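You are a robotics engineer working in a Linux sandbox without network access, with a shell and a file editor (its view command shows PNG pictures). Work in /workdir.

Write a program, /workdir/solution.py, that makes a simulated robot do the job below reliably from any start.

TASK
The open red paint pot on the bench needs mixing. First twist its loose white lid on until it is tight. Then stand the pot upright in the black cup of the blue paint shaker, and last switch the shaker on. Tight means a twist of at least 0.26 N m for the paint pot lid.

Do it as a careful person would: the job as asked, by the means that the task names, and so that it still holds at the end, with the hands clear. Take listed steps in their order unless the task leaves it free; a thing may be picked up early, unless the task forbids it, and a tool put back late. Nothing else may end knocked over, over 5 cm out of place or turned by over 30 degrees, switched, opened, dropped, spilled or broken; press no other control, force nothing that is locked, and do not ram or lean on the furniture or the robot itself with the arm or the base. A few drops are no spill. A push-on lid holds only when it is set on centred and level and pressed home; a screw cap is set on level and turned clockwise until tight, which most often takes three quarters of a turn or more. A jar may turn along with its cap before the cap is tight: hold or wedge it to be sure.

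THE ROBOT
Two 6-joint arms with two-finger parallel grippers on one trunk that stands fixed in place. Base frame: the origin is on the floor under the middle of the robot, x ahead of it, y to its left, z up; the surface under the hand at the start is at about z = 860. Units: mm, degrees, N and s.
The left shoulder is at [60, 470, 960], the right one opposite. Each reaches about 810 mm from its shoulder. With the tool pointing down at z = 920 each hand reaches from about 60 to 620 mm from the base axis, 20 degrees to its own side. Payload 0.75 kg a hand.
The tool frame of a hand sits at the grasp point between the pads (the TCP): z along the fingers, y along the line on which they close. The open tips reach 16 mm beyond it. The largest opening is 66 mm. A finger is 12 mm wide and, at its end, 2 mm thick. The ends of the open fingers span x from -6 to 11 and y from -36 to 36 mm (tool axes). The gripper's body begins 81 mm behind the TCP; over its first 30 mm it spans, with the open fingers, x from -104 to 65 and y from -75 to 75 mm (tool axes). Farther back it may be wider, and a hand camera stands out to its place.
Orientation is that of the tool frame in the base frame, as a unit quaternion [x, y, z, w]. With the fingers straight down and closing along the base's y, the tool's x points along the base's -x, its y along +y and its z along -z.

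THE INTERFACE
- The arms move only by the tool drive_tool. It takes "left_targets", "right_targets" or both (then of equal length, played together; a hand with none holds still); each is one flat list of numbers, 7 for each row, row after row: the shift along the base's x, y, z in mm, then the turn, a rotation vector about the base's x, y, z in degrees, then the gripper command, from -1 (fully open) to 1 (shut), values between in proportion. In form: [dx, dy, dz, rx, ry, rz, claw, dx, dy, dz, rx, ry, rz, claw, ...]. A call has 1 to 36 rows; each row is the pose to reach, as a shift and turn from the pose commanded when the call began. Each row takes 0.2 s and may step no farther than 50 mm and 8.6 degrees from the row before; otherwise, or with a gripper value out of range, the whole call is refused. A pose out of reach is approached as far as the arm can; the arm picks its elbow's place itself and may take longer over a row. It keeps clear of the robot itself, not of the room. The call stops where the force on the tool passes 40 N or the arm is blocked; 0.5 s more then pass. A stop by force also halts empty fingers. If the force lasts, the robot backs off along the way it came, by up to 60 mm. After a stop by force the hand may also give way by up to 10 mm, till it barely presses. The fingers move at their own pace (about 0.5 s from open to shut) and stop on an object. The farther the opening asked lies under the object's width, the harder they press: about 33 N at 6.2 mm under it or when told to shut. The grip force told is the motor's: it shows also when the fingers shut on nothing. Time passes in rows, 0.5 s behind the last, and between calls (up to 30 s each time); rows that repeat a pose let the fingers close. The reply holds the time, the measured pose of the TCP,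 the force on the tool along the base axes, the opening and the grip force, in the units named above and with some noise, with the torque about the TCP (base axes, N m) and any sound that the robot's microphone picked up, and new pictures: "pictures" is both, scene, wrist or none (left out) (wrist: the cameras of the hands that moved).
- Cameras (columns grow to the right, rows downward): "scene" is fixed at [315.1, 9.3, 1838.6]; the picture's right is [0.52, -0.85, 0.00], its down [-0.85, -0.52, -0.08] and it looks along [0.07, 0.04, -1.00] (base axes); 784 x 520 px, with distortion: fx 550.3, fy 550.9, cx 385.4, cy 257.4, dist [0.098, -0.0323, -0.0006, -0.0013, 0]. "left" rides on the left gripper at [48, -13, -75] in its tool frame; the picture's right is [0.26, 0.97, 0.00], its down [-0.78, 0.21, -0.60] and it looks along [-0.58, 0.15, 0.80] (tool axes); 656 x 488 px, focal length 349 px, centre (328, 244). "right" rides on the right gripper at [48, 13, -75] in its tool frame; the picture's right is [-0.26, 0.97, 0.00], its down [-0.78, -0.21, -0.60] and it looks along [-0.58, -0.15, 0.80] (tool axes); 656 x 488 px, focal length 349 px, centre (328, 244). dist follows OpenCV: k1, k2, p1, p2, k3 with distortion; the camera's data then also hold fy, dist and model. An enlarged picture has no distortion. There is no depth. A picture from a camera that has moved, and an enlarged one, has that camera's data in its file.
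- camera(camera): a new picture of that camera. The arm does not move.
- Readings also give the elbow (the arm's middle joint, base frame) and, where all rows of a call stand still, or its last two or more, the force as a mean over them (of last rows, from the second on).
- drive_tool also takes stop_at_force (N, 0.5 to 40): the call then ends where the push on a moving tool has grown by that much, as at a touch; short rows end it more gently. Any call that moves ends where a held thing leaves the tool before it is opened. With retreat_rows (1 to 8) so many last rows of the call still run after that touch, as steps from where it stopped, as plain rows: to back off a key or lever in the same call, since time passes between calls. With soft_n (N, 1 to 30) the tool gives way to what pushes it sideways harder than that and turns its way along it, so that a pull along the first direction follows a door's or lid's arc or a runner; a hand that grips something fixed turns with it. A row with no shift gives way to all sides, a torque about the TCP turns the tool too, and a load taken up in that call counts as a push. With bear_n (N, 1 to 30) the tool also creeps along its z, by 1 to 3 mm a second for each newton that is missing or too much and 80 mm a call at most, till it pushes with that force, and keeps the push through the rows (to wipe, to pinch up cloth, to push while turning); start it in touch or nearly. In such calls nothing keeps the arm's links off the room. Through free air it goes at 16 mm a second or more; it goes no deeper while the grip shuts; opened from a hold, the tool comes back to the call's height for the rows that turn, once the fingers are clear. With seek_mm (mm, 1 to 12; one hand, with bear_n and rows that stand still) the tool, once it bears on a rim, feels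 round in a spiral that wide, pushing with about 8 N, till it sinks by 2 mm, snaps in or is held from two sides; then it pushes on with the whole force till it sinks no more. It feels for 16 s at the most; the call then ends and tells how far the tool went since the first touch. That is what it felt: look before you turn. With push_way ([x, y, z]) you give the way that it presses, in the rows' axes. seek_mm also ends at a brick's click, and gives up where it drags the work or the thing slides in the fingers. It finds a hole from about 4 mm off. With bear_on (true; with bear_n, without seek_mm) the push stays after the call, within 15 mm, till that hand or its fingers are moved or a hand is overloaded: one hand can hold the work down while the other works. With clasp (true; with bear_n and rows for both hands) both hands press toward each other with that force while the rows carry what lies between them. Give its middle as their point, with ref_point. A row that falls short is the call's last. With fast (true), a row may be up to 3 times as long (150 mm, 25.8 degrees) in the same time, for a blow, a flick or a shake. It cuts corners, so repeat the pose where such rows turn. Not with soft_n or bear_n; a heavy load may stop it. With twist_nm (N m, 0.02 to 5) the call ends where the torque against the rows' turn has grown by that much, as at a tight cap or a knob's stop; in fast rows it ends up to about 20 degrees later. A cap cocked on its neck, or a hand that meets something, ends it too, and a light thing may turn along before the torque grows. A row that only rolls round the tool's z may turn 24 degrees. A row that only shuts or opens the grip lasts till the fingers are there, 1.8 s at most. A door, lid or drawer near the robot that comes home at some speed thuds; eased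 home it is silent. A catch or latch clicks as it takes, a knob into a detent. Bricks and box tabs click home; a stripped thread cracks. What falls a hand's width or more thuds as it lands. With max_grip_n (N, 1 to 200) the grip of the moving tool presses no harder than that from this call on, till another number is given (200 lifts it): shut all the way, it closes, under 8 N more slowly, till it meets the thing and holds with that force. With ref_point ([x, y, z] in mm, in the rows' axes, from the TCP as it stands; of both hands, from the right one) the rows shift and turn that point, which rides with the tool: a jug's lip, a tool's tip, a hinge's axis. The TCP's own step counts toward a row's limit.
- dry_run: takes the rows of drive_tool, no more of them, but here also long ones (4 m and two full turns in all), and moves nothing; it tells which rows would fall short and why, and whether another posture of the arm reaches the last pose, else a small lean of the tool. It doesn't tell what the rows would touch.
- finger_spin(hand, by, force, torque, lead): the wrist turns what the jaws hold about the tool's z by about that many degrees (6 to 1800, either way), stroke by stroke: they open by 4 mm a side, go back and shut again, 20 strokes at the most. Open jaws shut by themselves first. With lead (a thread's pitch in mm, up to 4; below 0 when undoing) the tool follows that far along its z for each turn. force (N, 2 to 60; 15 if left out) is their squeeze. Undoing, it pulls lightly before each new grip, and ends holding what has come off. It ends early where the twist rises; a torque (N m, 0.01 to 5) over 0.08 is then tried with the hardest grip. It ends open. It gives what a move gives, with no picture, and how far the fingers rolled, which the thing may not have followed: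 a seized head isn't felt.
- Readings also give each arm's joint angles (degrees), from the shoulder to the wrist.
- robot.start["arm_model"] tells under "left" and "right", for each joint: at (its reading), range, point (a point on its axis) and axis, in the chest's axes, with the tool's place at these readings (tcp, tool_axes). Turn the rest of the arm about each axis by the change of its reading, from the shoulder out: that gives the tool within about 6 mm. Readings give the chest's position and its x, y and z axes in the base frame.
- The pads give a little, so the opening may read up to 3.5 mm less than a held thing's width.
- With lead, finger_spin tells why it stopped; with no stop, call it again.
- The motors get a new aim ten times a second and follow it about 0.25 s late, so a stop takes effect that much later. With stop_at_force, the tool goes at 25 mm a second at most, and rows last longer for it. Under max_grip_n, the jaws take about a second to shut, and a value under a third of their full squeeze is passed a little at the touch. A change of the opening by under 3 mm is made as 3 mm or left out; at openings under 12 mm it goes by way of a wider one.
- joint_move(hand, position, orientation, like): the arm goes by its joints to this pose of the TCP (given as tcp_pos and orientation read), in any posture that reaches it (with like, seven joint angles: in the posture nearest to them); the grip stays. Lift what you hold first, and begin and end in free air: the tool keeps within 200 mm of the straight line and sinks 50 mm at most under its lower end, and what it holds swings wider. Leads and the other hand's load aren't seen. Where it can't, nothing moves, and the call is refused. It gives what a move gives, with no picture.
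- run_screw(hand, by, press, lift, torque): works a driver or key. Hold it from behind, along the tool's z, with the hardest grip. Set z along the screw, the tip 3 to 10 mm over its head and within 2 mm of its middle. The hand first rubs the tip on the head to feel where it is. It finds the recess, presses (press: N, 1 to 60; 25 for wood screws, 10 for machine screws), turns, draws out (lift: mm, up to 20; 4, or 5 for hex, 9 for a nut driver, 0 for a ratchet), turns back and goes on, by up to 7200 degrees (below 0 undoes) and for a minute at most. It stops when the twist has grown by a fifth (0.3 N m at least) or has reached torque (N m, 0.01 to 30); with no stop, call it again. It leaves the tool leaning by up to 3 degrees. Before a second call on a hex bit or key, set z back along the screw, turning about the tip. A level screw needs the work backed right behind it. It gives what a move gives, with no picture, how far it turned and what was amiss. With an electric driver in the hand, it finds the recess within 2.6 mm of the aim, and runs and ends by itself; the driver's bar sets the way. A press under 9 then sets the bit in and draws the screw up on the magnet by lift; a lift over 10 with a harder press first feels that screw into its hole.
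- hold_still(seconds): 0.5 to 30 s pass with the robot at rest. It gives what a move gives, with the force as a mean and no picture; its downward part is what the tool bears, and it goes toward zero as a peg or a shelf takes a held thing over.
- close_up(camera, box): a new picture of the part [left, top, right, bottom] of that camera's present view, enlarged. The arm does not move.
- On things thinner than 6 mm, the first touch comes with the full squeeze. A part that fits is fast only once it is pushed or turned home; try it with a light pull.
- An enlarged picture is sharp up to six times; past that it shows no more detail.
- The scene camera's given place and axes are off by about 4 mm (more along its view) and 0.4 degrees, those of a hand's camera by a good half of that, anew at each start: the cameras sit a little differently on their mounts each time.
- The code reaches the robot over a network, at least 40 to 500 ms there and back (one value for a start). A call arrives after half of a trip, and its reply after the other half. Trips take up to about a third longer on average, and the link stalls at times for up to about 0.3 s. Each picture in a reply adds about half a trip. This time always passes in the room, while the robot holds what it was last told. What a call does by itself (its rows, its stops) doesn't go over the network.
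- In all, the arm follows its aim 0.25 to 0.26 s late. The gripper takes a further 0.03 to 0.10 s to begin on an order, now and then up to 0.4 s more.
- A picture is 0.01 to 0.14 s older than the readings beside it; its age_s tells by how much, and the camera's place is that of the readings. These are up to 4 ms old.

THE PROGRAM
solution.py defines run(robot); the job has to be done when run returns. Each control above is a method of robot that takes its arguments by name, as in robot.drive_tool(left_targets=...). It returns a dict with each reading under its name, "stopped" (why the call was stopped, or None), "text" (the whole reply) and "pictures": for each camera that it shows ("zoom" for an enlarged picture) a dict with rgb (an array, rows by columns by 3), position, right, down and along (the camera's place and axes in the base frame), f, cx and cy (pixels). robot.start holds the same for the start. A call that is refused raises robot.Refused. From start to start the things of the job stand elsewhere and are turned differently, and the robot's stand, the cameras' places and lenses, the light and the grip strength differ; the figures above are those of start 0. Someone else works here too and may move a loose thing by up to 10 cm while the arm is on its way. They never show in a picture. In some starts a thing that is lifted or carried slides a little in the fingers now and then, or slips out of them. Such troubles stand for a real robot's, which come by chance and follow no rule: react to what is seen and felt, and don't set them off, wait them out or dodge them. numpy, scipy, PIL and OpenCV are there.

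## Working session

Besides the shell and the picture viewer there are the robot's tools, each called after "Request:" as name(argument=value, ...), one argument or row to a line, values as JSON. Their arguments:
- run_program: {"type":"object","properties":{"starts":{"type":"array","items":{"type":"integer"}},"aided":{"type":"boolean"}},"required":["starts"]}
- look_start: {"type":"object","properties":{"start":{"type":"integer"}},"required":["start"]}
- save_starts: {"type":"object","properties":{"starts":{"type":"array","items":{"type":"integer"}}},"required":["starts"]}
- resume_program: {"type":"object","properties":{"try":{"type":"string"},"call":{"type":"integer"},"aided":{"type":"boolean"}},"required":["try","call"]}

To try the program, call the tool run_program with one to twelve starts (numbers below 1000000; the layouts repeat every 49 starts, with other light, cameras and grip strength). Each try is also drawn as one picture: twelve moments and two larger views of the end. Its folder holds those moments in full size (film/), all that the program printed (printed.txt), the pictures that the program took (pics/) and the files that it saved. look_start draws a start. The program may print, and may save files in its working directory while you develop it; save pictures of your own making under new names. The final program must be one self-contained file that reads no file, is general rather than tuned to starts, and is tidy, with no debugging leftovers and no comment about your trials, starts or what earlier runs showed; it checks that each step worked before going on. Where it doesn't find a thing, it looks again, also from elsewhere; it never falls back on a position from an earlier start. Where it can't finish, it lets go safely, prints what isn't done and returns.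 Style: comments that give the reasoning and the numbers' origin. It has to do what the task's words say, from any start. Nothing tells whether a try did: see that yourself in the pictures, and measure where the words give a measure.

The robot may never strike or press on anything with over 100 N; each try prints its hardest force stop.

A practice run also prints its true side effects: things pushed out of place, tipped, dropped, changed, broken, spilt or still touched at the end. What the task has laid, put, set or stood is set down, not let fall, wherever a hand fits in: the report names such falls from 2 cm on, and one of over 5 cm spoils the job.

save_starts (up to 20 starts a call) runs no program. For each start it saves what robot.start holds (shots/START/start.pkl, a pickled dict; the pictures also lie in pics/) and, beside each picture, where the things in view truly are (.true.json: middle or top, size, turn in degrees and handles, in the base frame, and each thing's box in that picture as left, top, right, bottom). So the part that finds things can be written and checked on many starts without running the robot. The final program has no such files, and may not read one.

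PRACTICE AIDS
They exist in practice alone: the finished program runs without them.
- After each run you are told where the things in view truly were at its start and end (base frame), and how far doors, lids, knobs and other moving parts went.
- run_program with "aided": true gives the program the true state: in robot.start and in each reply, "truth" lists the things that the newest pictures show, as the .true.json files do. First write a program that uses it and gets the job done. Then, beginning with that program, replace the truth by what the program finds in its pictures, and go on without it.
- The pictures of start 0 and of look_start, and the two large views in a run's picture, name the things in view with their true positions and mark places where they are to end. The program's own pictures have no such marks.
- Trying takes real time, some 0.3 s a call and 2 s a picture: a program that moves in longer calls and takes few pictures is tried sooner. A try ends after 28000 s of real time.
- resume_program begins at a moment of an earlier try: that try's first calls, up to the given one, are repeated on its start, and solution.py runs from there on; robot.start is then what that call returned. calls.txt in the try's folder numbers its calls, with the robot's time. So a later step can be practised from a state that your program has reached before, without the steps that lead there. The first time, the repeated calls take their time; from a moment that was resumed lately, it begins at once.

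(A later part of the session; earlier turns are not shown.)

```bash
cd /workdir && cat b.sh && wc -l src/* && cat src/a_head.py src/b_hand.py
```

```text
#!/bin/bash
cd /workdir; ./build.sh src/a_head.py src/b_hand.py src/c_round.py src/d_cell.py src/e_job.py "$@"
  248 src/a_head.py
  283 src/b_hand.py
  144 src/c_round.py
   44 src/d_cell.py
  464 src/e_job.py
   36 src/x_cell.py
    5 src/x_exp.py
   18 src/x_round.py
   70 src/z_debug.py
   25 src/z_seton.py
 1337 total
import cv2
import numpy as np
from scipy.ndimage import map_coordinates
from scipy.optimize import minimize
from scipy.spatial.transform import Rotation

BENCH = 860.0                    # height of the bench top (task sheet)
UP = np.array([0.0, 0.0, 1.0])
WORK_X, WORK_Y = (260, 800), (-260, 520)    # the part of the bench that is searched and mapped
TIP = 16.0                       # the fingertips reach this far past the TCP (task sheet)
OPEN = 66.0                      # largest opening (task sheet)


class Trouble(Exception):
    """A step can't be done or didn't work."""


def turn(rotvec_deg):
    return Rotation.from_rotvec(np.radians(rotvec_deg)).as_matrix()


def turn_of(matrix):
    return np.degrees(Rotation.from_matrix(matrix).as_rotvec())


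def unit(v):
    return v / np.linalg.norm(v, axis=-1, keepdims=True)


def righted(axes, direction, goal=UP):
    """The axes, turned the shortest way so that their own `direction` points toward `goal`."""
    return Rotation.align_vectors([goal], [axes @ direction])[0].as_matrix() @ axes


def attitude(heading, pitch=90.0, roll=0.0):
    """Tool axes with the fingers pointing toward `heading`, `pitch` degrees under the horizontal.

    At roll 0 the hand's camera is below (or behind) the fingers, at roll 180 above them.
    """
    return turn([0, 0, heading]) @ turn([0, pitch - 90, 0]) @ np.diag([-1.0, 1, -1]) @ turn([0, 0, roll])


def blur(image, sigma):
    return cv2.GaussianBlur(image, (0, 0), sigma)


def pixels(image, uv):
    return map_coordinates(image, [uv[..., 1], uv[..., 0]], order=1, mode="nearest")


def lattice(*axes):
    return np.stack(np.meshgrid(*axes, indexing="ij"), -1)


def climb(score, start, step):
    """The local maximum of `score` near `start`."""
    simplex = start + np.vstack([np.zeros(len(start)), np.eye(len(start)) * step])
    options = dict(initial_simplex=simplex, xatol=0.02, fatol=1e-4)
    return minimize(lambda x: -score(x), start, method="Nelder-Mead", options=options).x


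# --------------------------------------------------------------------------------------------
# Pictures
# --------------------------------------------------------------------------------------------

class Picture:
    """One picture with the camera's pose; `axes` has the rows right, down and along."""

    def __init__(self, data):
        self.rgb = data["rgb"].astype(np.float32)
        self.position = np.array(data["position"], float)
        u, _, vt = np.linalg.svd(np.array([data["right"], data["down"], data["along"]], float))
        self.axes = u @ vt
        self.focal = np.array([data["f"], data.get("fy", data["f"])], float)
        self.centre = np.array([data["cx"], data["cy"]], float)
        self.dist = data.get("dist")
        self.size = np.array(self.rgb.shape[1::-1])
        # Colour is taken as log ratios, which shadow and exposure leave nearly alone.
        logs = np.log(blur(self.rgb, 0.8) + 4)
        self.warm = logs[..., 0] - logs[..., 2]
        self.red = np.clip(logs[..., 0] - logs[..., 1], 0, 1.2)
        self.light = np.log(self.rgb @ np.float32([0.6, 0.4, 0]) + 4)
        # Wood is orange: red over green over blue. What is far greyer than most of it isn't wood.
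        orange = (self.warm > 0.3) & (self.red > 0.1) & (self.red < 0.65 * self.warm) & (logs[..., 0] > 3.75)
        self.wood_warmth = float(np.median(self.warm[orange])) if orange.sum() > 500 else 0.9
        self.wood = orange & (self.warm > 0.55 * self.wood_warmth)
        self.inner_wood = cv2.erode(self.wood.astype(np.uint8), np.ones((5, 5)))
        self.grey = -np.clip(np.abs(self.warm) / self.wood_warmth, 0, 1.1)
        self.blue = np.clip(-self.warm, 0, 0.6)
        # Red paint has far more red than green and about as much blue as green; wood and yellow haven't.
        self.paint = np.minimum(self.red, 2 * self.red - self.warm)

    def moved(self, shift, rotation):
        other = object.__new__(Picture)
        other.__dict__.update(self.__dict__, position=self.position + shift, axes=self.axes @ rotation.T)
        return other

    def _distort(self, xy):
        k1, k2, p1, p2, k3 = self.dist
        x, y = xy[..., 0], xy[..., 1]
        r = np.minimum(x * x + y * y, 2.0)      # the lens polynomial holds only near the picture
        scale = 1 + r * (k1 + r * (k2 + r * k3))
        return np.stack([x * scale + 2 * p1 * x * y + p2 * (r + 2 * x * x),
                         y * scale + 2 * p2 * x * y + p1 * (r + 2 * y * y)], -1)

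    def project(self, points):
        d = (np.asarray(points, float) - self.position) @ self.axes.T
        xy = d[..., :2] / np.maximum(d[..., 2:], 1.0)
        return self.centre + self.focal * (xy if self.dist is None else self._distort(xy))

    def on_level(self, uv, z):
        """Where the rays through pixels `uv` meet the height z."""
        seen = xy = (np.asarray(uv, float) - self.centre) / self.focal
        for _ in range(0 if self.dist is None else 8):
            xy = xy + seen - self._distort(xy)
        ray = np.concatenate([xy, np.ones_like(xy[..., :1])], -1) @ self.axes
        return self.position + ray * (z - self.position[2]) / ray[..., 2:]

    def shows(self, points, margin=0):
        uv = self.project(points)
        return ((uv >= margin) & (uv <= self.size - 1 - margin)).all(-1)

    def drape(self, image, points, smooth=True):
        """The values of `image` at a grid of points in the room; 0 outside the picture."""
        uv = np.clip(self.project(points), -9, 2000).astype(np.float32)
        return cv2.remap(image, uv[..., 0], uv[..., 1], cv2.INTER_LINEAR if smooth else cv2.INTER_NEAREST)

    def edge_steps(self, image, points, ahead, gap):
        """How much `image` rises across an outline, from `gap` pixels on its right to its left."""
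        uv = self.project(points)
        along = unit(self.project(ahead) - uv + 1e-9)
        side = np.stack([along[..., 1], -along[..., 0]], -1) * gap
        return pixels(image, uv + side) - pixels(image, uv - side)


# --------------------------------------------------------------------------------------------
# The wood grain as a ruler
# --------------------------------------------------------------------------------------------

class BenchMap:
    """A plan of the bench's grain, made by the fixed camera.

    The hands truly lie up to 6 degrees and several mm from their readings. Laying a hand's
    picture over this plan gives that camera's true pose, in the frame of the fixed camera.
    """

    # mm per cell: the two blurs (mm) whose difference keeps the grain and drops the shading
    LEVELS = {3: (3, 12), 2: (2, 7), 1: (1, 4)}
    # What is known of a hand camera's pose beforehand: 6 mm and 3.5 degrees (task sheet).
    PRIOR = np.diag(1 / np.array([6.0] * 3 + [0.06] * 3) ** 2)

    def __init__(self, pictures):
        points = lattice(np.arange(*WORK_X), np.arange(*WORK_Y), [BENCH])[:, :, 0]
        total = np.zeros(points.shape[:2], np.float32)
        weights = total.copy()
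        for picture in pictures:
            light, seen, footprint = self._sample(picture, points, 1)
            inside = cv2.distanceTransform(seen.astype(np.uint8), cv2.DIST_L2, 3)
            weight = np.minimum(inside, 20) / footprint.astype(np.float32) ** 4     # sharpest wins
            total += light * weight
            weights += weight
        known = cv2.erode((weights > 0).astype(np.uint8), np.ones((3, 3))) > 0
        self.levels = {}
        for cell, (fine, wide) in self.LEVELS.items():
            grain = self._grain(total / (weights + 1e-9), weights > 0, fine, wide)
            self.levels[cell] = points[::cell, ::cell], grain[::cell, ::cell], known[::cell, ::cell]

    @staticmethod
    def _sample(picture, points, cell):
        d = points - picture.position
        reach = np.linalg.norm(d, axis=-1)
        facing = np.clip(d @ picture.axes[2] / reach, 0.05, 1)
        footprint = reach ** 2 / np.abs(d[..., 2]) / picture.focal[0] * facing ** 1.5   # mm per pixel
        seen = picture.drape(picture.inner_wood, points, smooth=False) > 0
        shrink = cell / np.median(footprint[seen]) if seen.any() else 1
        light = blur(picture.light, 0.45 * shrink) if shrink > 1.3 else picture.light
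        return picture.drape(light, points), seen, footprint

    @staticmethod
    def _grain(light, seen, fine, wide):
        mask = seen.astype(np.float32)

        def mean(image, sigma):
            return blur(image * mask, sigma) / (blur(mask, sigma) + 1e-4)
        band = mean(light, fine) - mean(light, wide)
        return mask * band / np.sqrt(mean(band * band, 1.2 * wide) + 0.008 ** 2)

    def _view(self, picture, cell, window=np.s_[:, :]):
        light, seen, footprint = self._sample(picture, self.levels[cell][0][window], cell)
        seen &= footprint < max(1.1 * cell, 1.6)
        fine, wide = self.LEVELS[cell]
        return self._grain(light, seen, fine / cell, wide / cell), seen

    def _guesses(self, picture, cells=15):
        """Rough poses, best first, from sliding the view over the plan at several yaws."""
        points, grain, known = self.levels[3]
        found = []
        for yaw in (-6, -3, 0, 3, 6):
            turned = picture.moved(0, turn([0, 0, yaw]))
            view, seen = self._view(turned, 3)
            if seen.sum() < 200:
                continue
            match, overlap = (cv2.matchTemplate(np.pad(np.float32(a), cells), np.float32(b), cv2.TM_CCORR)
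                              for a, b in ((grain * known, view), (known, seen)))
            match /= np.sqrt(np.maximum(overlap, 0) + 100)
            slide = 3.0 * (np.array(np.unravel_index(match.argmax(), match.shape)) - cells)
            ray = points[seen].mean(0) - picture.position
            tilt = np.cross(unit(ray), unit(ray + np.append(slide, 0)))
            found.append((match.max(), turned.moved(0, turn(np.degrees(tilt)))))
        return [guess for _, guess in sorted(found, key=lambda f: -f[0])]

    def _refine(self, picture, prior, cell):
        """Gauss-Newton on the camera's six freedoms: picture, agreement and its spread in mm."""
        rows, columns = np.nonzero(self._view(picture, 3)[1] & self.levels[3][2])
        if len(rows) < 150:
            return picture, 0.0, np.inf
        window = tuple(slice(max(0, 3 * k.min() - 15) // cell, (3 * k.max() + 15) // cell) for k in (rows, columns))
        points, grain, known = (layer[window] for layer in self.levels[cell])
        for _ in range(8):
            view, seen = self._view(picture, cell, window)
            use = known & (cv2.erode(seen.astype(np.uint8), np.ones((3, 3))) > 0)
            if use.sum() < 100:
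                return picture, 0.0, np.inf
            # Patches that don't correlate (shadows of the arms, things that stand up) count little.
            both, plan, own = (blur(a * use, 5 / cell + 1)[use] for a in (grain * view, grain ** 2, view ** 2))
            agreement = both / np.sqrt(plan * own + 1e-6)
            miss = (view - grain)[use]
            weight = np.clip(agreement + 0.1, 0.05, 1) ** 3 / (1 + miss ** 2) * cell ** 2 / 30
            gx, gy = (g[use] for g in np.gradient((grain + view) / 2, cell))
            ray = points[use] - picture.position
            push = np.stack([gx, gy, -(gx * ray[:, 0] + gy * ray[:, 1]) / ray[:, 2]], 1)
            jacobian = np.hstack([push, np.cross(ray, push)])
            normal = (jacobian.T * weight) @ jacobian + self.PRIOR
            off = np.append(picture.position - prior.position, np.radians(turn_of(picture.axes.T @ prior.axes)))
            step = 1.3 * np.linalg.solve(normal, jacobian.T @ (weight * miss) - self.PRIOR @ off)
            picture = picture.moved(step[:3], turn(np.degrees(step[3:])))
            if np.abs(step[:3]).max() < 0.08 * cell and np.abs(step[3:]).max() < 5e-4 * cell:
                break
        return picture, float(agreement.mean()), float(np.sqrt(np.diag(np.linalg.inv(normal))[:3].max()))

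    def locate(self, picture):
        """The picture with its true pose, or None if it shows too little grain that fits."""
        best = max((self._refine(start, picture, 3) for start in [picture] + self._guesses(picture)[:3]),
                   key=lambda result: result[1])
        for cell in (2, 1):
            best = self._refine(best[0], picture, cell)
        # A right fit agrees by 0.5 or more and a chance fit by about 0.25.
        return best[0] if best[1] > 0.42 and best[2] < 2.5 else None


# --------------------------------------------------------------------------------------------
# The hands
# --------------------------------------------------------------------------------------------

class Arm:
    """Kinematics from robot.start["arm_model"]; the third of its seven joints is fixed."""

    def __init__(self, model, chest, chest_axes):
        frame = np.array(chest_axes, float).T
        self.zero = np.array(model["at"], float)
        self.limits = np.array(model["range"], float)
        self.points = chest + np.array(model["point"]) @ frame.T
        self.axes = np.array(model["axis"]) @ frame.T
        self.tcp = chest + frame @ model["tcp"]
        self.tool = frame @ Rotation.from_matrix(np.array(model["tool_axes"]).T).as_matrix()
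        self.shoulder = self.points[1]

    def forward(self, joints):
        """TCP, tool axes, and the tool's motion (mm and degrees) per degree of each joint."""
        rotation, shift, points, axes = np.eye(3), np.zeros(3), [], []
        for point, axis, angle in zip(self.points, self.axes, joints - self.zero):
            points.append(rotation @ point + shift)
            axes.append(rotation @ axis)
            rotation = rotation @ turn(axis * angle)
            shift = points[-1] - rotation @ point
        tcp = rotation @ self.tcp + shift
        jacobian = np.hstack([np.radians(np.cross(axes, tcp - points)), axes]).T
        return tcp, rotation @ self.tool, jacobian

    def inverse(self, position, axes, joints):
        """The joints, near the given ones, that come closest to a pose, and the miss in mm."""
        scale = np.array([1, 1, 1, 3.5, 3.5, 3.5])      # mm per degree at 200 mm, the hand's length
        for _ in range(60):
            tcp, tool, jacobian = self.forward(joints)
            miss = scale * np.append(position - tcp, turn_of(axes @ tool.T))
            if np.linalg.norm(miss) < 0.05:
                break
            jacobian = jacobian * scale[:, None]
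            step = np.linalg.solve(jacobian.T @ jacobian + 0.02 * np.eye(7), jacobian.T @ miss)
            joints = np.clip(joints + step / max(1, np.abs(step).max() / 12), *self.limits.T)
        return joints, np.linalg.norm(miss)

    def heading(self, position):
        d = position[:2] - self.shoulder[:2]
        return np.degrees(np.arctan2(d[1], d[0]))

    def distance(self, position):
        return np.linalg.norm(position[:2] - self.shoulder[:2])


def finger_outline(width):
    """Points on the outline of both fingertips in the tool frame, each with one a bit farther on.

    A tip's end spans x from -1 to 9.5 mm; the two edges that run back from it were triangulated.
    """
    points, ahead = [], []
    for side in (-1, 1):
        near, far = np.array([[9.5, side * width / 2, TIP], [-1.0, side * width / 2, TIP]])
        corners = [near + [2.1, side * 9.6, -15], near, far, far + [-5.3, side * 1.3, -15]][::-side]
        for a, b in zip(corners, corners[1:]):
            share = np.linspace(0.15, 0.85, 8)[:, None]
            points.append(a + (b - a) * share)
            ahead.append(a + (b - a) * (share + 0.05))
    return np.vstack(points), np.vstack(ahead)


class Hand:
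    """One arm, commanded by the true pose of its tool as far as that is known."""

    # Degrees by which each joint trails its command through friction; set a little low, so that
    # making up for it never overshoots.
    SLACK = np.array([0.10, 0.70, 0.0, 0.33, 0.08, 0.10, 0.15])

    def __init__(self, cell, side):
        start = cell.robot.start
        self.cell, self.side = cell, side
        self.arm = Arm(start["arm_model"][side], np.array(start["chest position"]), start["chest axes"])
        self.opening = OPEN                  # the opening that is asked for
        self.shift = np.zeros(3)             # true minus read position
        self.tilt = np.eye(3)                # turn from the read to the true axes
        # The commanded axes. A hand that reads within its sag of upright was told to be upright.
        self.aim = self.read_pose[1]
        if np.linalg.norm(turn_of(self.aim @ attitude(0).T)) < 2:
            self.aim = attitude(0)
        self.mount = None                    # the camera's true place in the tool frame

    def reading(self, name):
        return np.array(self.cell.last[f"{self.side}_{name}"], float)

    @property
    def read_pose(self):
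        return self.reading("tcp_pos"), Rotation.from_quat(self.reading("orientation")).as_matrix()

    @property
    def position(self):
        return self.read_pose[0] + self.shift

    @property
    def axes(self):
        return self.tilt @ self.read_pose[1]

    @property
    def joints(self):
        return self.reading("joint angles")

    @property
    def width(self):
        return float(self.reading("width"))

    @property
    def holding(self):
        return self.opening == 0 and self.width > 20

    @property
    def upright(self):
        return self.axes[2, 2] < -0.988       # within 9 degrees

    @property
    def twist(self):
        """The torque, in N m, against a clockwise roll."""
        return float(-self.reading("wrist_torque") @ self.axes[:, 2])

    def solve(self, position, axes, joints=None):
        return self.arm.inverse(position - self.shift, self.tilt.T @ axes, self.joints if joints is None else joints)

    # ---- seeing

    def find_mount(self, picture):
        """Finds where the camera sits on its mount, from the dark fingertips in its picture."""
        tcp, axes = self.read_pose
        points, ahead = (p @ axes.T + tcp for p in finger_outline(self.width))

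        def score(offset, image, gap):
            offset = (offset @ axes.T)[..., None, :]
            return np.tanh(1.5 * picture.edge_steps(image, points - offset, ahead - offset, gap)).mean(-1)
        logs = np.log(picture.rgb[..., 0] + 10)
        fine = np.arange(-9, 9.1, 0.75)      # the mount is off by some 2 mm, more along its view
        offsets = lattice(fine, fine, fine[::2]).reshape(-1, 3)
        offset = offsets[score(offsets, blur(logs, 1.5), 2.5).argmax()]
        sharp = blur(picture.rgb[..., 0], 0.9) / 100
        offset = climb(lambda x: score(x, sharp, 0.8), offset, 0.7)
        self.mount = axes.T @ (picture.position - tcp) + offset
        return score(offset, logs, 2.5)

    def glance(self):
        """A picture with the camera's pose as far as it is known."""
        picture = Picture(self.cell.call("camera", camera=self.side)["pictures"][self.side])
        return picture.moved(self.position + self.axes @ self.mount - picture.position, self.tilt)

    def look(self):
        """A picture with the camera's true pose. Where it shows the bench, the hand learns from it."""
        picture = self.glance()
        fitted = self.cell.map.locate(picture)
        if fitted is None:
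            return picture
        tilt = turn(turn_of(fitted.axes.T @ picture.axes @ self.tilt))      # rounding mustn't pile up
        shift = fitted.position - tilt @ self.read_pose[1] @ self.mount - self.read_pose[0]
        if np.abs(shift).max() > 28 or np.linalg.norm(turn_of(tilt)) > 11:      # more than an arm is ever off
            return picture
        self.shift, self.tilt = shift, tilt
        return fitted

    def touched(self, z):
        """Learns from the fingertips' touch at the height z how far they are from the camera.

        The pictures give the camera's direction from the tips well, but its distance only to 3 mm.
        """
        tips = self.position + finger_outline(self.width)[0] @ self.axes.T
        ray = self.axes @ (TIP * UP - self.mount)
        error = ray * (z - tips[:, 2].min()) / ray[2]
        self.mount, self.shift = self.mount - self.axes.T @ error, self.shift + error

    # ---- moving

    def drive(self, steps, **options):
        """Plays rows of shifts and turns with the present opening."""
        claw = 1 - 2 * self.opening / OPEN
        rows = [float(value) for step in steps for value in (*step, claw)]
        stopped = self.cell.call("drive_tool", pictures="none", **{f"{self.side}_targets": rows}, **options)["stopped"]
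        self.aim = turn(steps[-1][3:]) @ self.aim
        # Rows that stop or fall short leave the command where the hand is; sag and a press make 4 degrees.
        if stopped or np.linalg.norm(turn_of(self.aim @ self.read_pose[1].T)) > 6:
            self.aim = self.read_pose[1]
        if stopped:
            raise Trouble(stopped)

    def _slack(self, joints, change):
        return self.arm.forward(joints)[2] @ (self.SLACK * np.sign(change) * (np.abs(change) > 0.04))

    def move(self, position, axes=None, speed=35.0):
        """One straight move, `speed` mm a row.

        The rows lead each joint by its slack and give that back at the end, so that the joints
        are left unstrained and don't creep on.
        """
        axes = self.axes if axes is None else axes
        way = self.miss(position, axes)
        count = int(np.clip(np.ceil(max(np.linalg.norm(way[:3]) / speed, np.linalg.norm(way[3:]) / 7)), 1, 33))
        # The slack that counts is that of each joint's last way of turning.
        joints = self.arm.inverse(*self.read_pose, self.joints)[0]
        for share in np.linspace(0, 1 - 1 / count, 1 + count // 3 + (count > 1))[1:]:
            joints = self.solve(self.position + share * way[:3], turn(share * way[3:]) @ self.axes, joints)[0]
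        end = self.solve(position, axes, joints)[0]
        slack = self._slack(end, end - joints)
        # The tool sags from its command about the base's axes, whichever way it is turned.
        swing = self.aim @ self.axes.T @ way[3:]
        shares = np.append(np.arange(1, count + 1) / count, [1, 1, 1])
        leads = np.append(np.minimum(1, 3 * shares[:-1]), 0)
        self.drive([np.append(share * way[:3] + lead * slack[:3],
                              turn_of(turn(lead * slack[3:]) @ turn(share * swing)))
                    for share, lead in zip(shares, leads)])

    def hover(self, point, place, axes, height):
        """Brings a point of the tool over a place, tipped back by as much as `sink` tips it forward."""
        hinge = unit(np.cross(place - self.arm.shoulder, UP))
        tipped = turn(hinge * np.degrees(height / self.arm.distance(place))) @ axes
        self.settle(place + height * UP - tipped @ point, tipped, across=2, height=3, speed=20)

    def sink(self, point, place, across=1.0):
        """Lowers a point of the tool to a place just below; gives the height left if it is stopped.

        The shoulder gives the drop, a third of a degree a step. Every move scatters by half a
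        millimetre, so each step also steers sideways with the wrist, which sticks least.
        """
        # What the shoulder is told and doesn't do, presses; this many degrees make about 4.5 N.
        limit = self.arm.distance(place) / 480
        lead, owed, sunk, waits = self.SLACK[1], -1.3 * limit, 0.0, 0      # it sticks longest at first
        for _ in range(80):
            miss = place - self.position - self.axes @ point
            if miss[2] > -0.7 or owed > limit:
                break
            waits = waits + 1 if np.hypot(*miss[:2]) > across and waits < 2 and miss[2] > -18 else 0
            jacobian, change = self.arm.forward(self.joints)[2], np.zeros(7)
            change[1] = 0 if waits else min(0.33, (miss[2] - 0.5) / jacobian[2, 1])
            change[4:6] = np.linalg.solve(jacobian[:2, 4:6], 0.8 * miss[:2] - jacobian[:2, 1] * change[1])
            slack = self._slack(self.joints, change * [0, 0, 0, 0, 1, 1, 0])
            step = jacobian @ change
            expected = self.position[2] + step[2]
            if not waits:
                step, lead = step + jacobian[:, 1] * lead, 0
            self.drive([(step + slack) * share for share in (0.5, 1, 1)] + [step])
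            done = change[1] + (self.position[2] - expected) / jacobian[2, 1]
            sunk += done
            owed = 0 if done > 0.13 and sunk > 0.4 and not waits else owed + change[1] - done
        if not lead:
            self.swing(-self.SLACK[1] - max(owed, 0))
        return -miss[2]

    def swing(self, angle):
        """Tells the shoulder alone to go down by this angle."""
        step = self.arm.forward(self.joints)[2][:, 1] * angle
        self.drive([step / 2, step])

    def roll(self, angle, step=20.0, rest=1):
        """Turns the last joint alone, clockwise as seen from the wrist."""
        parts = int(np.ceil(abs(angle) / 170))          # a row's turn can't pass half a turn
        for _ in range(parts):
            count = int(np.ceil(abs(angle) / parts / step))
            shares = np.append(np.arange(1, count + 1) / count, np.ones(rest))
            self.drive([np.append(np.zeros(3), share * angle / parts * self.aim[:, 2]) for share in shares])

    def wind(self, reading):
        """Rolls till the last joint has this reading; it falls in a clockwise turn."""
        self.roll(self.joints[6] - reading)

    def miss(self, position, axes):
        return np.append(position - self.position, turn_of(axes @ self.axes.T))

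    def settle(self, position, axes, across=1.5, height=2.0, speed=35.0):
        """Moves, and corrects till the readings are within `across` and `height` mm of the aim."""
        for _ in range(8):
            miss = self.miss(position, axes)
            if np.hypot(*miss[:2]) < across and abs(miss[2]) < height and np.linalg.norm(miss[3:]) < 1:
                return
            self.move(position, axes, speed)
        if np.linalg.norm(self.miss(position, axes)) > 6:
            raise Trouble(f"the {self.side} hand doesn't get to its place")

    def grip(self, opening, **options):
        self.opening = opening
        self.drive([np.zeros(6)] * 2, **options)
```

```bash
cd /workdir && cat src/c_round.py src/d_cell.py
```

```text
# --------------------------------------------------------------------------------------------
# Finding things by their outlines
# --------------------------------------------------------------------------------------------

# Sizes in mm, measured in the pictures against the bench.
LID_RADIUS, LID_HEIGHT = 15.0, 13.0
POT_RADIUS, POT_HEIGHT = 16.0, 44.0
MOUTH_RADIUS = 10.2                 # where the red paint meets the white neck
LID_RESTS, LID_SEATED = 46.0, 42.7  # the lid's middle over the pot's foot: just set on, and tight
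CUP_FLOOR, CUP_MIDDLE, CUP_RIM = BENCH + 70, BENCH + 77, BENCH + 84
LEVEL = np.eye(3)[:2]


def ring(radius, axis=UP, count=48):
    """A circle round an axis, anticlockwise as seen from its tip."""
    first = unit(np.cross(axis, [0.3, 1.0, 0.1]))
    angles = np.linspace(0, 2 * np.pi, count, endpoint=False)[:, None]
    return radius * (first * np.cos(angles) + np.cross(axis, first) * np.sin(angles))


def rounded_box(half_x, half_y, corner, count=64):
    """A level rectangle with round corners, anticlockwise."""
    rays = ring(1.0, count=count)
    inner = np.array([half_x - corner, half_y - corner, 0])
    points = rays * (half_x + half_y)
    for _ in range(20):
        points -= rays * (np.linalg.norm(np.maximum(np.abs(points) - inner, 0), axis=1, keepdims=True) - corner)
    return points


CUP_OUTLINE, SHAKER_OUTLINE = rounded_box(23.1, 23.1, 18.6), rounded_box(53, 49, 13)


def outline_steps(picture, image, middles, rim, height, gap, axis=UP):
    """How much higher `image` is inside than outside, all round the outlines of upright prisms."""
    points = np.asarray(middles)[..., None, :] + rim
    along = np.roll(rim, -1, 0) - np.roll(rim, 1, 0)
    # On the side that faces the camera the outline is the lower rim, elsewhere the upper.
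    facing = ((picture.position - points) * np.cross(along, axis)).sum(-1, keepdims=True) > 0
    points = points + np.where(facing, -0.5, 0.5) * height * axis
    return picture.edge_steps(image, points, points + 0.1 * along, gap)


def lid_score(picture, middles, gap=2.0):
    """Near 1 where a colourless drum of the lid's size stands against wood or red paint."""
    return np.tanh(1.5 * gap * outline_steps(picture, picture.grey, middles, ring(LID_RADIUS), LID_HEIGHT, gap)).mean(-1)


def near_lid_score(picture, middles, gap=2.0, axis=UP, radius=LID_RADIUS):
    """The same for a lid at the fingers, where anything may lie behind it: any edge counts."""
    grey, light = (outline_steps(picture, image, middles, ring(radius, axis), LID_HEIGHT, gap, axis)
                   for image in (picture.grey, picture.light))
    return np.tanh(gap * (1.5 * grey + np.abs(light))).mean(-1)


def mouth_score(picture, middles, gap=2.0):
    """Near 1 where red paint shows in the neck of an open pot."""
    return np.tanh(gap * outline_steps(picture, picture.red, middles, ring(MOUTH_RADIUS), 0, gap)).mean(-1)


def cup_score(picture, middles, gap=2.0, yaw=0.0):
    """Near 1 where the black cup, a rounded square, stands against the blue shaker."""
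    rim = CUP_OUTLINE @ turn([0, 0, yaw]).T
    return np.tanh(-2 * gap * outline_steps(picture, picture.blue, middles, rim, 9.0, gap)).mean(-1)


def foot_score(picture, middles, gap=2.0, axis=UP):
    """Near 1 where the near edge of the pot's foot shows against the cup or the shaker."""
    rim = ring(POT_RADIUS - 0.5, axis)
    near = unit(rim) @ unit(np.cross(np.cross(axis, picture.position - np.reshape(middles, (-1, 3))[0]), axis)) > 0.3
    steps = outline_steps(picture, picture.light, middles, rim, 0, gap, axis)
    return np.tanh(gap * steps[..., near]).mean(-1)


def body_score(picture, feet, gap=2.0):
    """Near 1 where the red pot, seen from the side, shows its foot and its flanks beside the label."""
    side = unit(np.cross(UP, picture.position - np.reshape(feet, (-1, 3)).mean(0)))
    angles = np.radians(np.linspace(-84, 84, 16))[:, None]
    foot = POT_RADIUS * (side * np.sin(angles) + np.cross(side, UP) * np.cos(angles))
    rise = np.append(np.arange(1, 6), np.arange(22, 35, 1.5))[:, None] * UP
    line = np.vstack([foot[0] + rise[::-1], foot, foot[-1] + rise])
    points = np.asarray(feet)[..., None, :] + line
    paint, light = (picture.edge_steps(image, points, points + 0.1 * np.gradient(line, axis=0), gap)
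                    for image in (picture.paint, picture.light))
    return (np.tanh(2 * paint + 0.6 * np.abs(light)) * picture.shows(points)).mean(-1)


def redness(picture, lid):
    """How red the pot under this lid is, on its reddest ring, as its label may cover most of it."""
    rim = ring(POT_RADIUS)
    rim = rim[rim @ unit((picture.position - lid) * [1, 1, 0]) > 0.3 * POT_RADIUS]
    rings = picture.project(lid + rim + np.arange(-42, -6)[:, None, None] * UP)
    return float(np.median(pixels(picture.paint, rings), axis=1).max())


def fit(score, picture, guess, reach, directions=LEVEL, **shape):
    """The best place within `reach` mm of the guess along the given directions, and its score."""
    step = max(0.8, reach / 30)
    offsets = lattice(*[np.arange(-reach, reach + 0.1, step)] * len(directions)).reshape(-1, len(directions))
    offsets = offsets[np.linalg.norm(offsets @ directions, axis=1) < reach + step]
    best = offsets[score(picture, guess + offsets @ directions, 2.5 * step, **shape).argmax()]
    best = guess + climb(lambda x: score(picture, guess + x @ directions, 1.0, **shape), best, 0.5) @ directions
    return best, float(score(picture, best, **shape))


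def in_space(picture, point):
    """Directions for `fit`: across a camera's view of a point and, in longer steps, along it."""
    ray = unit(point - picture.position)
    side = unit(np.cross(ray, picture.axes[1]))
    return np.array([side, np.cross(ray, side), 2.5 * ray])


def scan(score, pictures, z, least):
    """All places on the bench, at the height z, that score at least `least`; the best first."""
    grid = lattice(np.arange(*WORK_X, 2.0), np.arange(*WORK_Y, 2.0), [z]).reshape(-1, 3)
    found = []
    for picture in pictures:
        places = grid[picture.shows(grid, 25)]
        places = places[pixels(picture.inner_wood, picture.project(places)) == 0]
        # The pot's neck is only 2 mm thick, so what is promising gets a grid twice as fine.
        places = places[score(picture, places, 3.0) > 0.2]
        places = (places[:, None] + lattice([-0.5, 0.5], [-0.5, 0.5], [0]).reshape(-1, 3)).reshape(-1, 3)
        scores = score(picture, places, 3.0)
        while len(scores) and scores.max() > least - 0.15:
            guess = places[scores.argmax()]
            found.append(fit(score, picture, guess, 2))
            scores[np.linalg.norm(places - guess, axis=1) < LID_RADIUS] = -1
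    best = []
    for place, value in sorted(found, key=lambda f: -f[1]):
        if value >= least and all(np.linalg.norm(place - other) > LID_RADIUS for other, _ in best):
            best.append((place, value))
    return [place for place, _ in best]


def shaker_yaw(picture, cup):
    """How the shaker is turned, from its blue outline. The cup sits 8 mm behind its middle."""
    def score(x, gap):
        rim = (SHAKER_OUTLINE - [8, 0, 0]) @ turn([0, 0, x[2]]).T
        middle = [cup[0] + x[0], cup[1] + x[1], BENCH + 33]
        return np.tanh(2 * gap * outline_steps(picture, picture.blue, middle, rim, 38, gap)).mean()
    rough = max(np.arange(-90.0, 90, 2), key=lambda yaw: score([0, 0, yaw], 6))
    return climb(lambda x: score(x, 3), np.array([0, 0, rough]), 1.5)[2]


# --------------------------------------------------------------------------------------------
# The workplace
# --------------------------------------------------------------------------------------------

class Cell:
    """The two hands and the fixed camera."""

    def __init__(self, robot):
        self.robot, self.last = robot, robot.start
        self.clicks = 0
        self.scene = Picture(robot.start["pictures"]["scene"])
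        self.left, self.right = Hand(self, "left"), Hand(self, "right")
        for hand in (self.left, self.right):
            hand.find_mount(Picture(robot.start["pictures"][hand.side]))
        self.views, self.map = [], None

    def call(self, name, **arguments):
        try:
            reply = getattr(self.robot, name)(**arguments)
        except self.robot.Refused as refusal:
            raise Trouble(f"{name} was refused: {refusal}") from refusal
        if "left_tcp_pos" in reply:
            self.last = reply
        self.clicks += "click" in reply["text"]
        return reply

    def close_up(self, point, half_width):
        half = half_width * self.scene.focal[0] / np.linalg.norm(self.scene.position - point) * np.array([1, 0.8])
        middle = self.scene.project(point)
        box = np.clip([middle - half, middle + half], 0, self.scene.size).ravel()
        return Picture(self.call("close_up", camera="scene", box=[int(edge) for edge in box])["pictures"]["zoom"])

    def survey(self):
        """Six close-ups, of about half a millimetre a pixel, that cover the work area."""
        self.views = [self.close_up(np.array([x, y, BENCH]), 210) for x in (370, 600) for y in (-100, 120, 340)]
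        self.map = self.map or BenchMap(self.views)

    def clutter(self, points):
        """1 where no close-up shows bare wood under a point, else 0."""
        below = points * [1, 1, 0] + BENCH * UP
        bare = [view.shows(below) * pixels(view.wood.astype(np.float32), view.project(below)) for view in self.views]
        return 1 - np.max(bare, axis=0)
```

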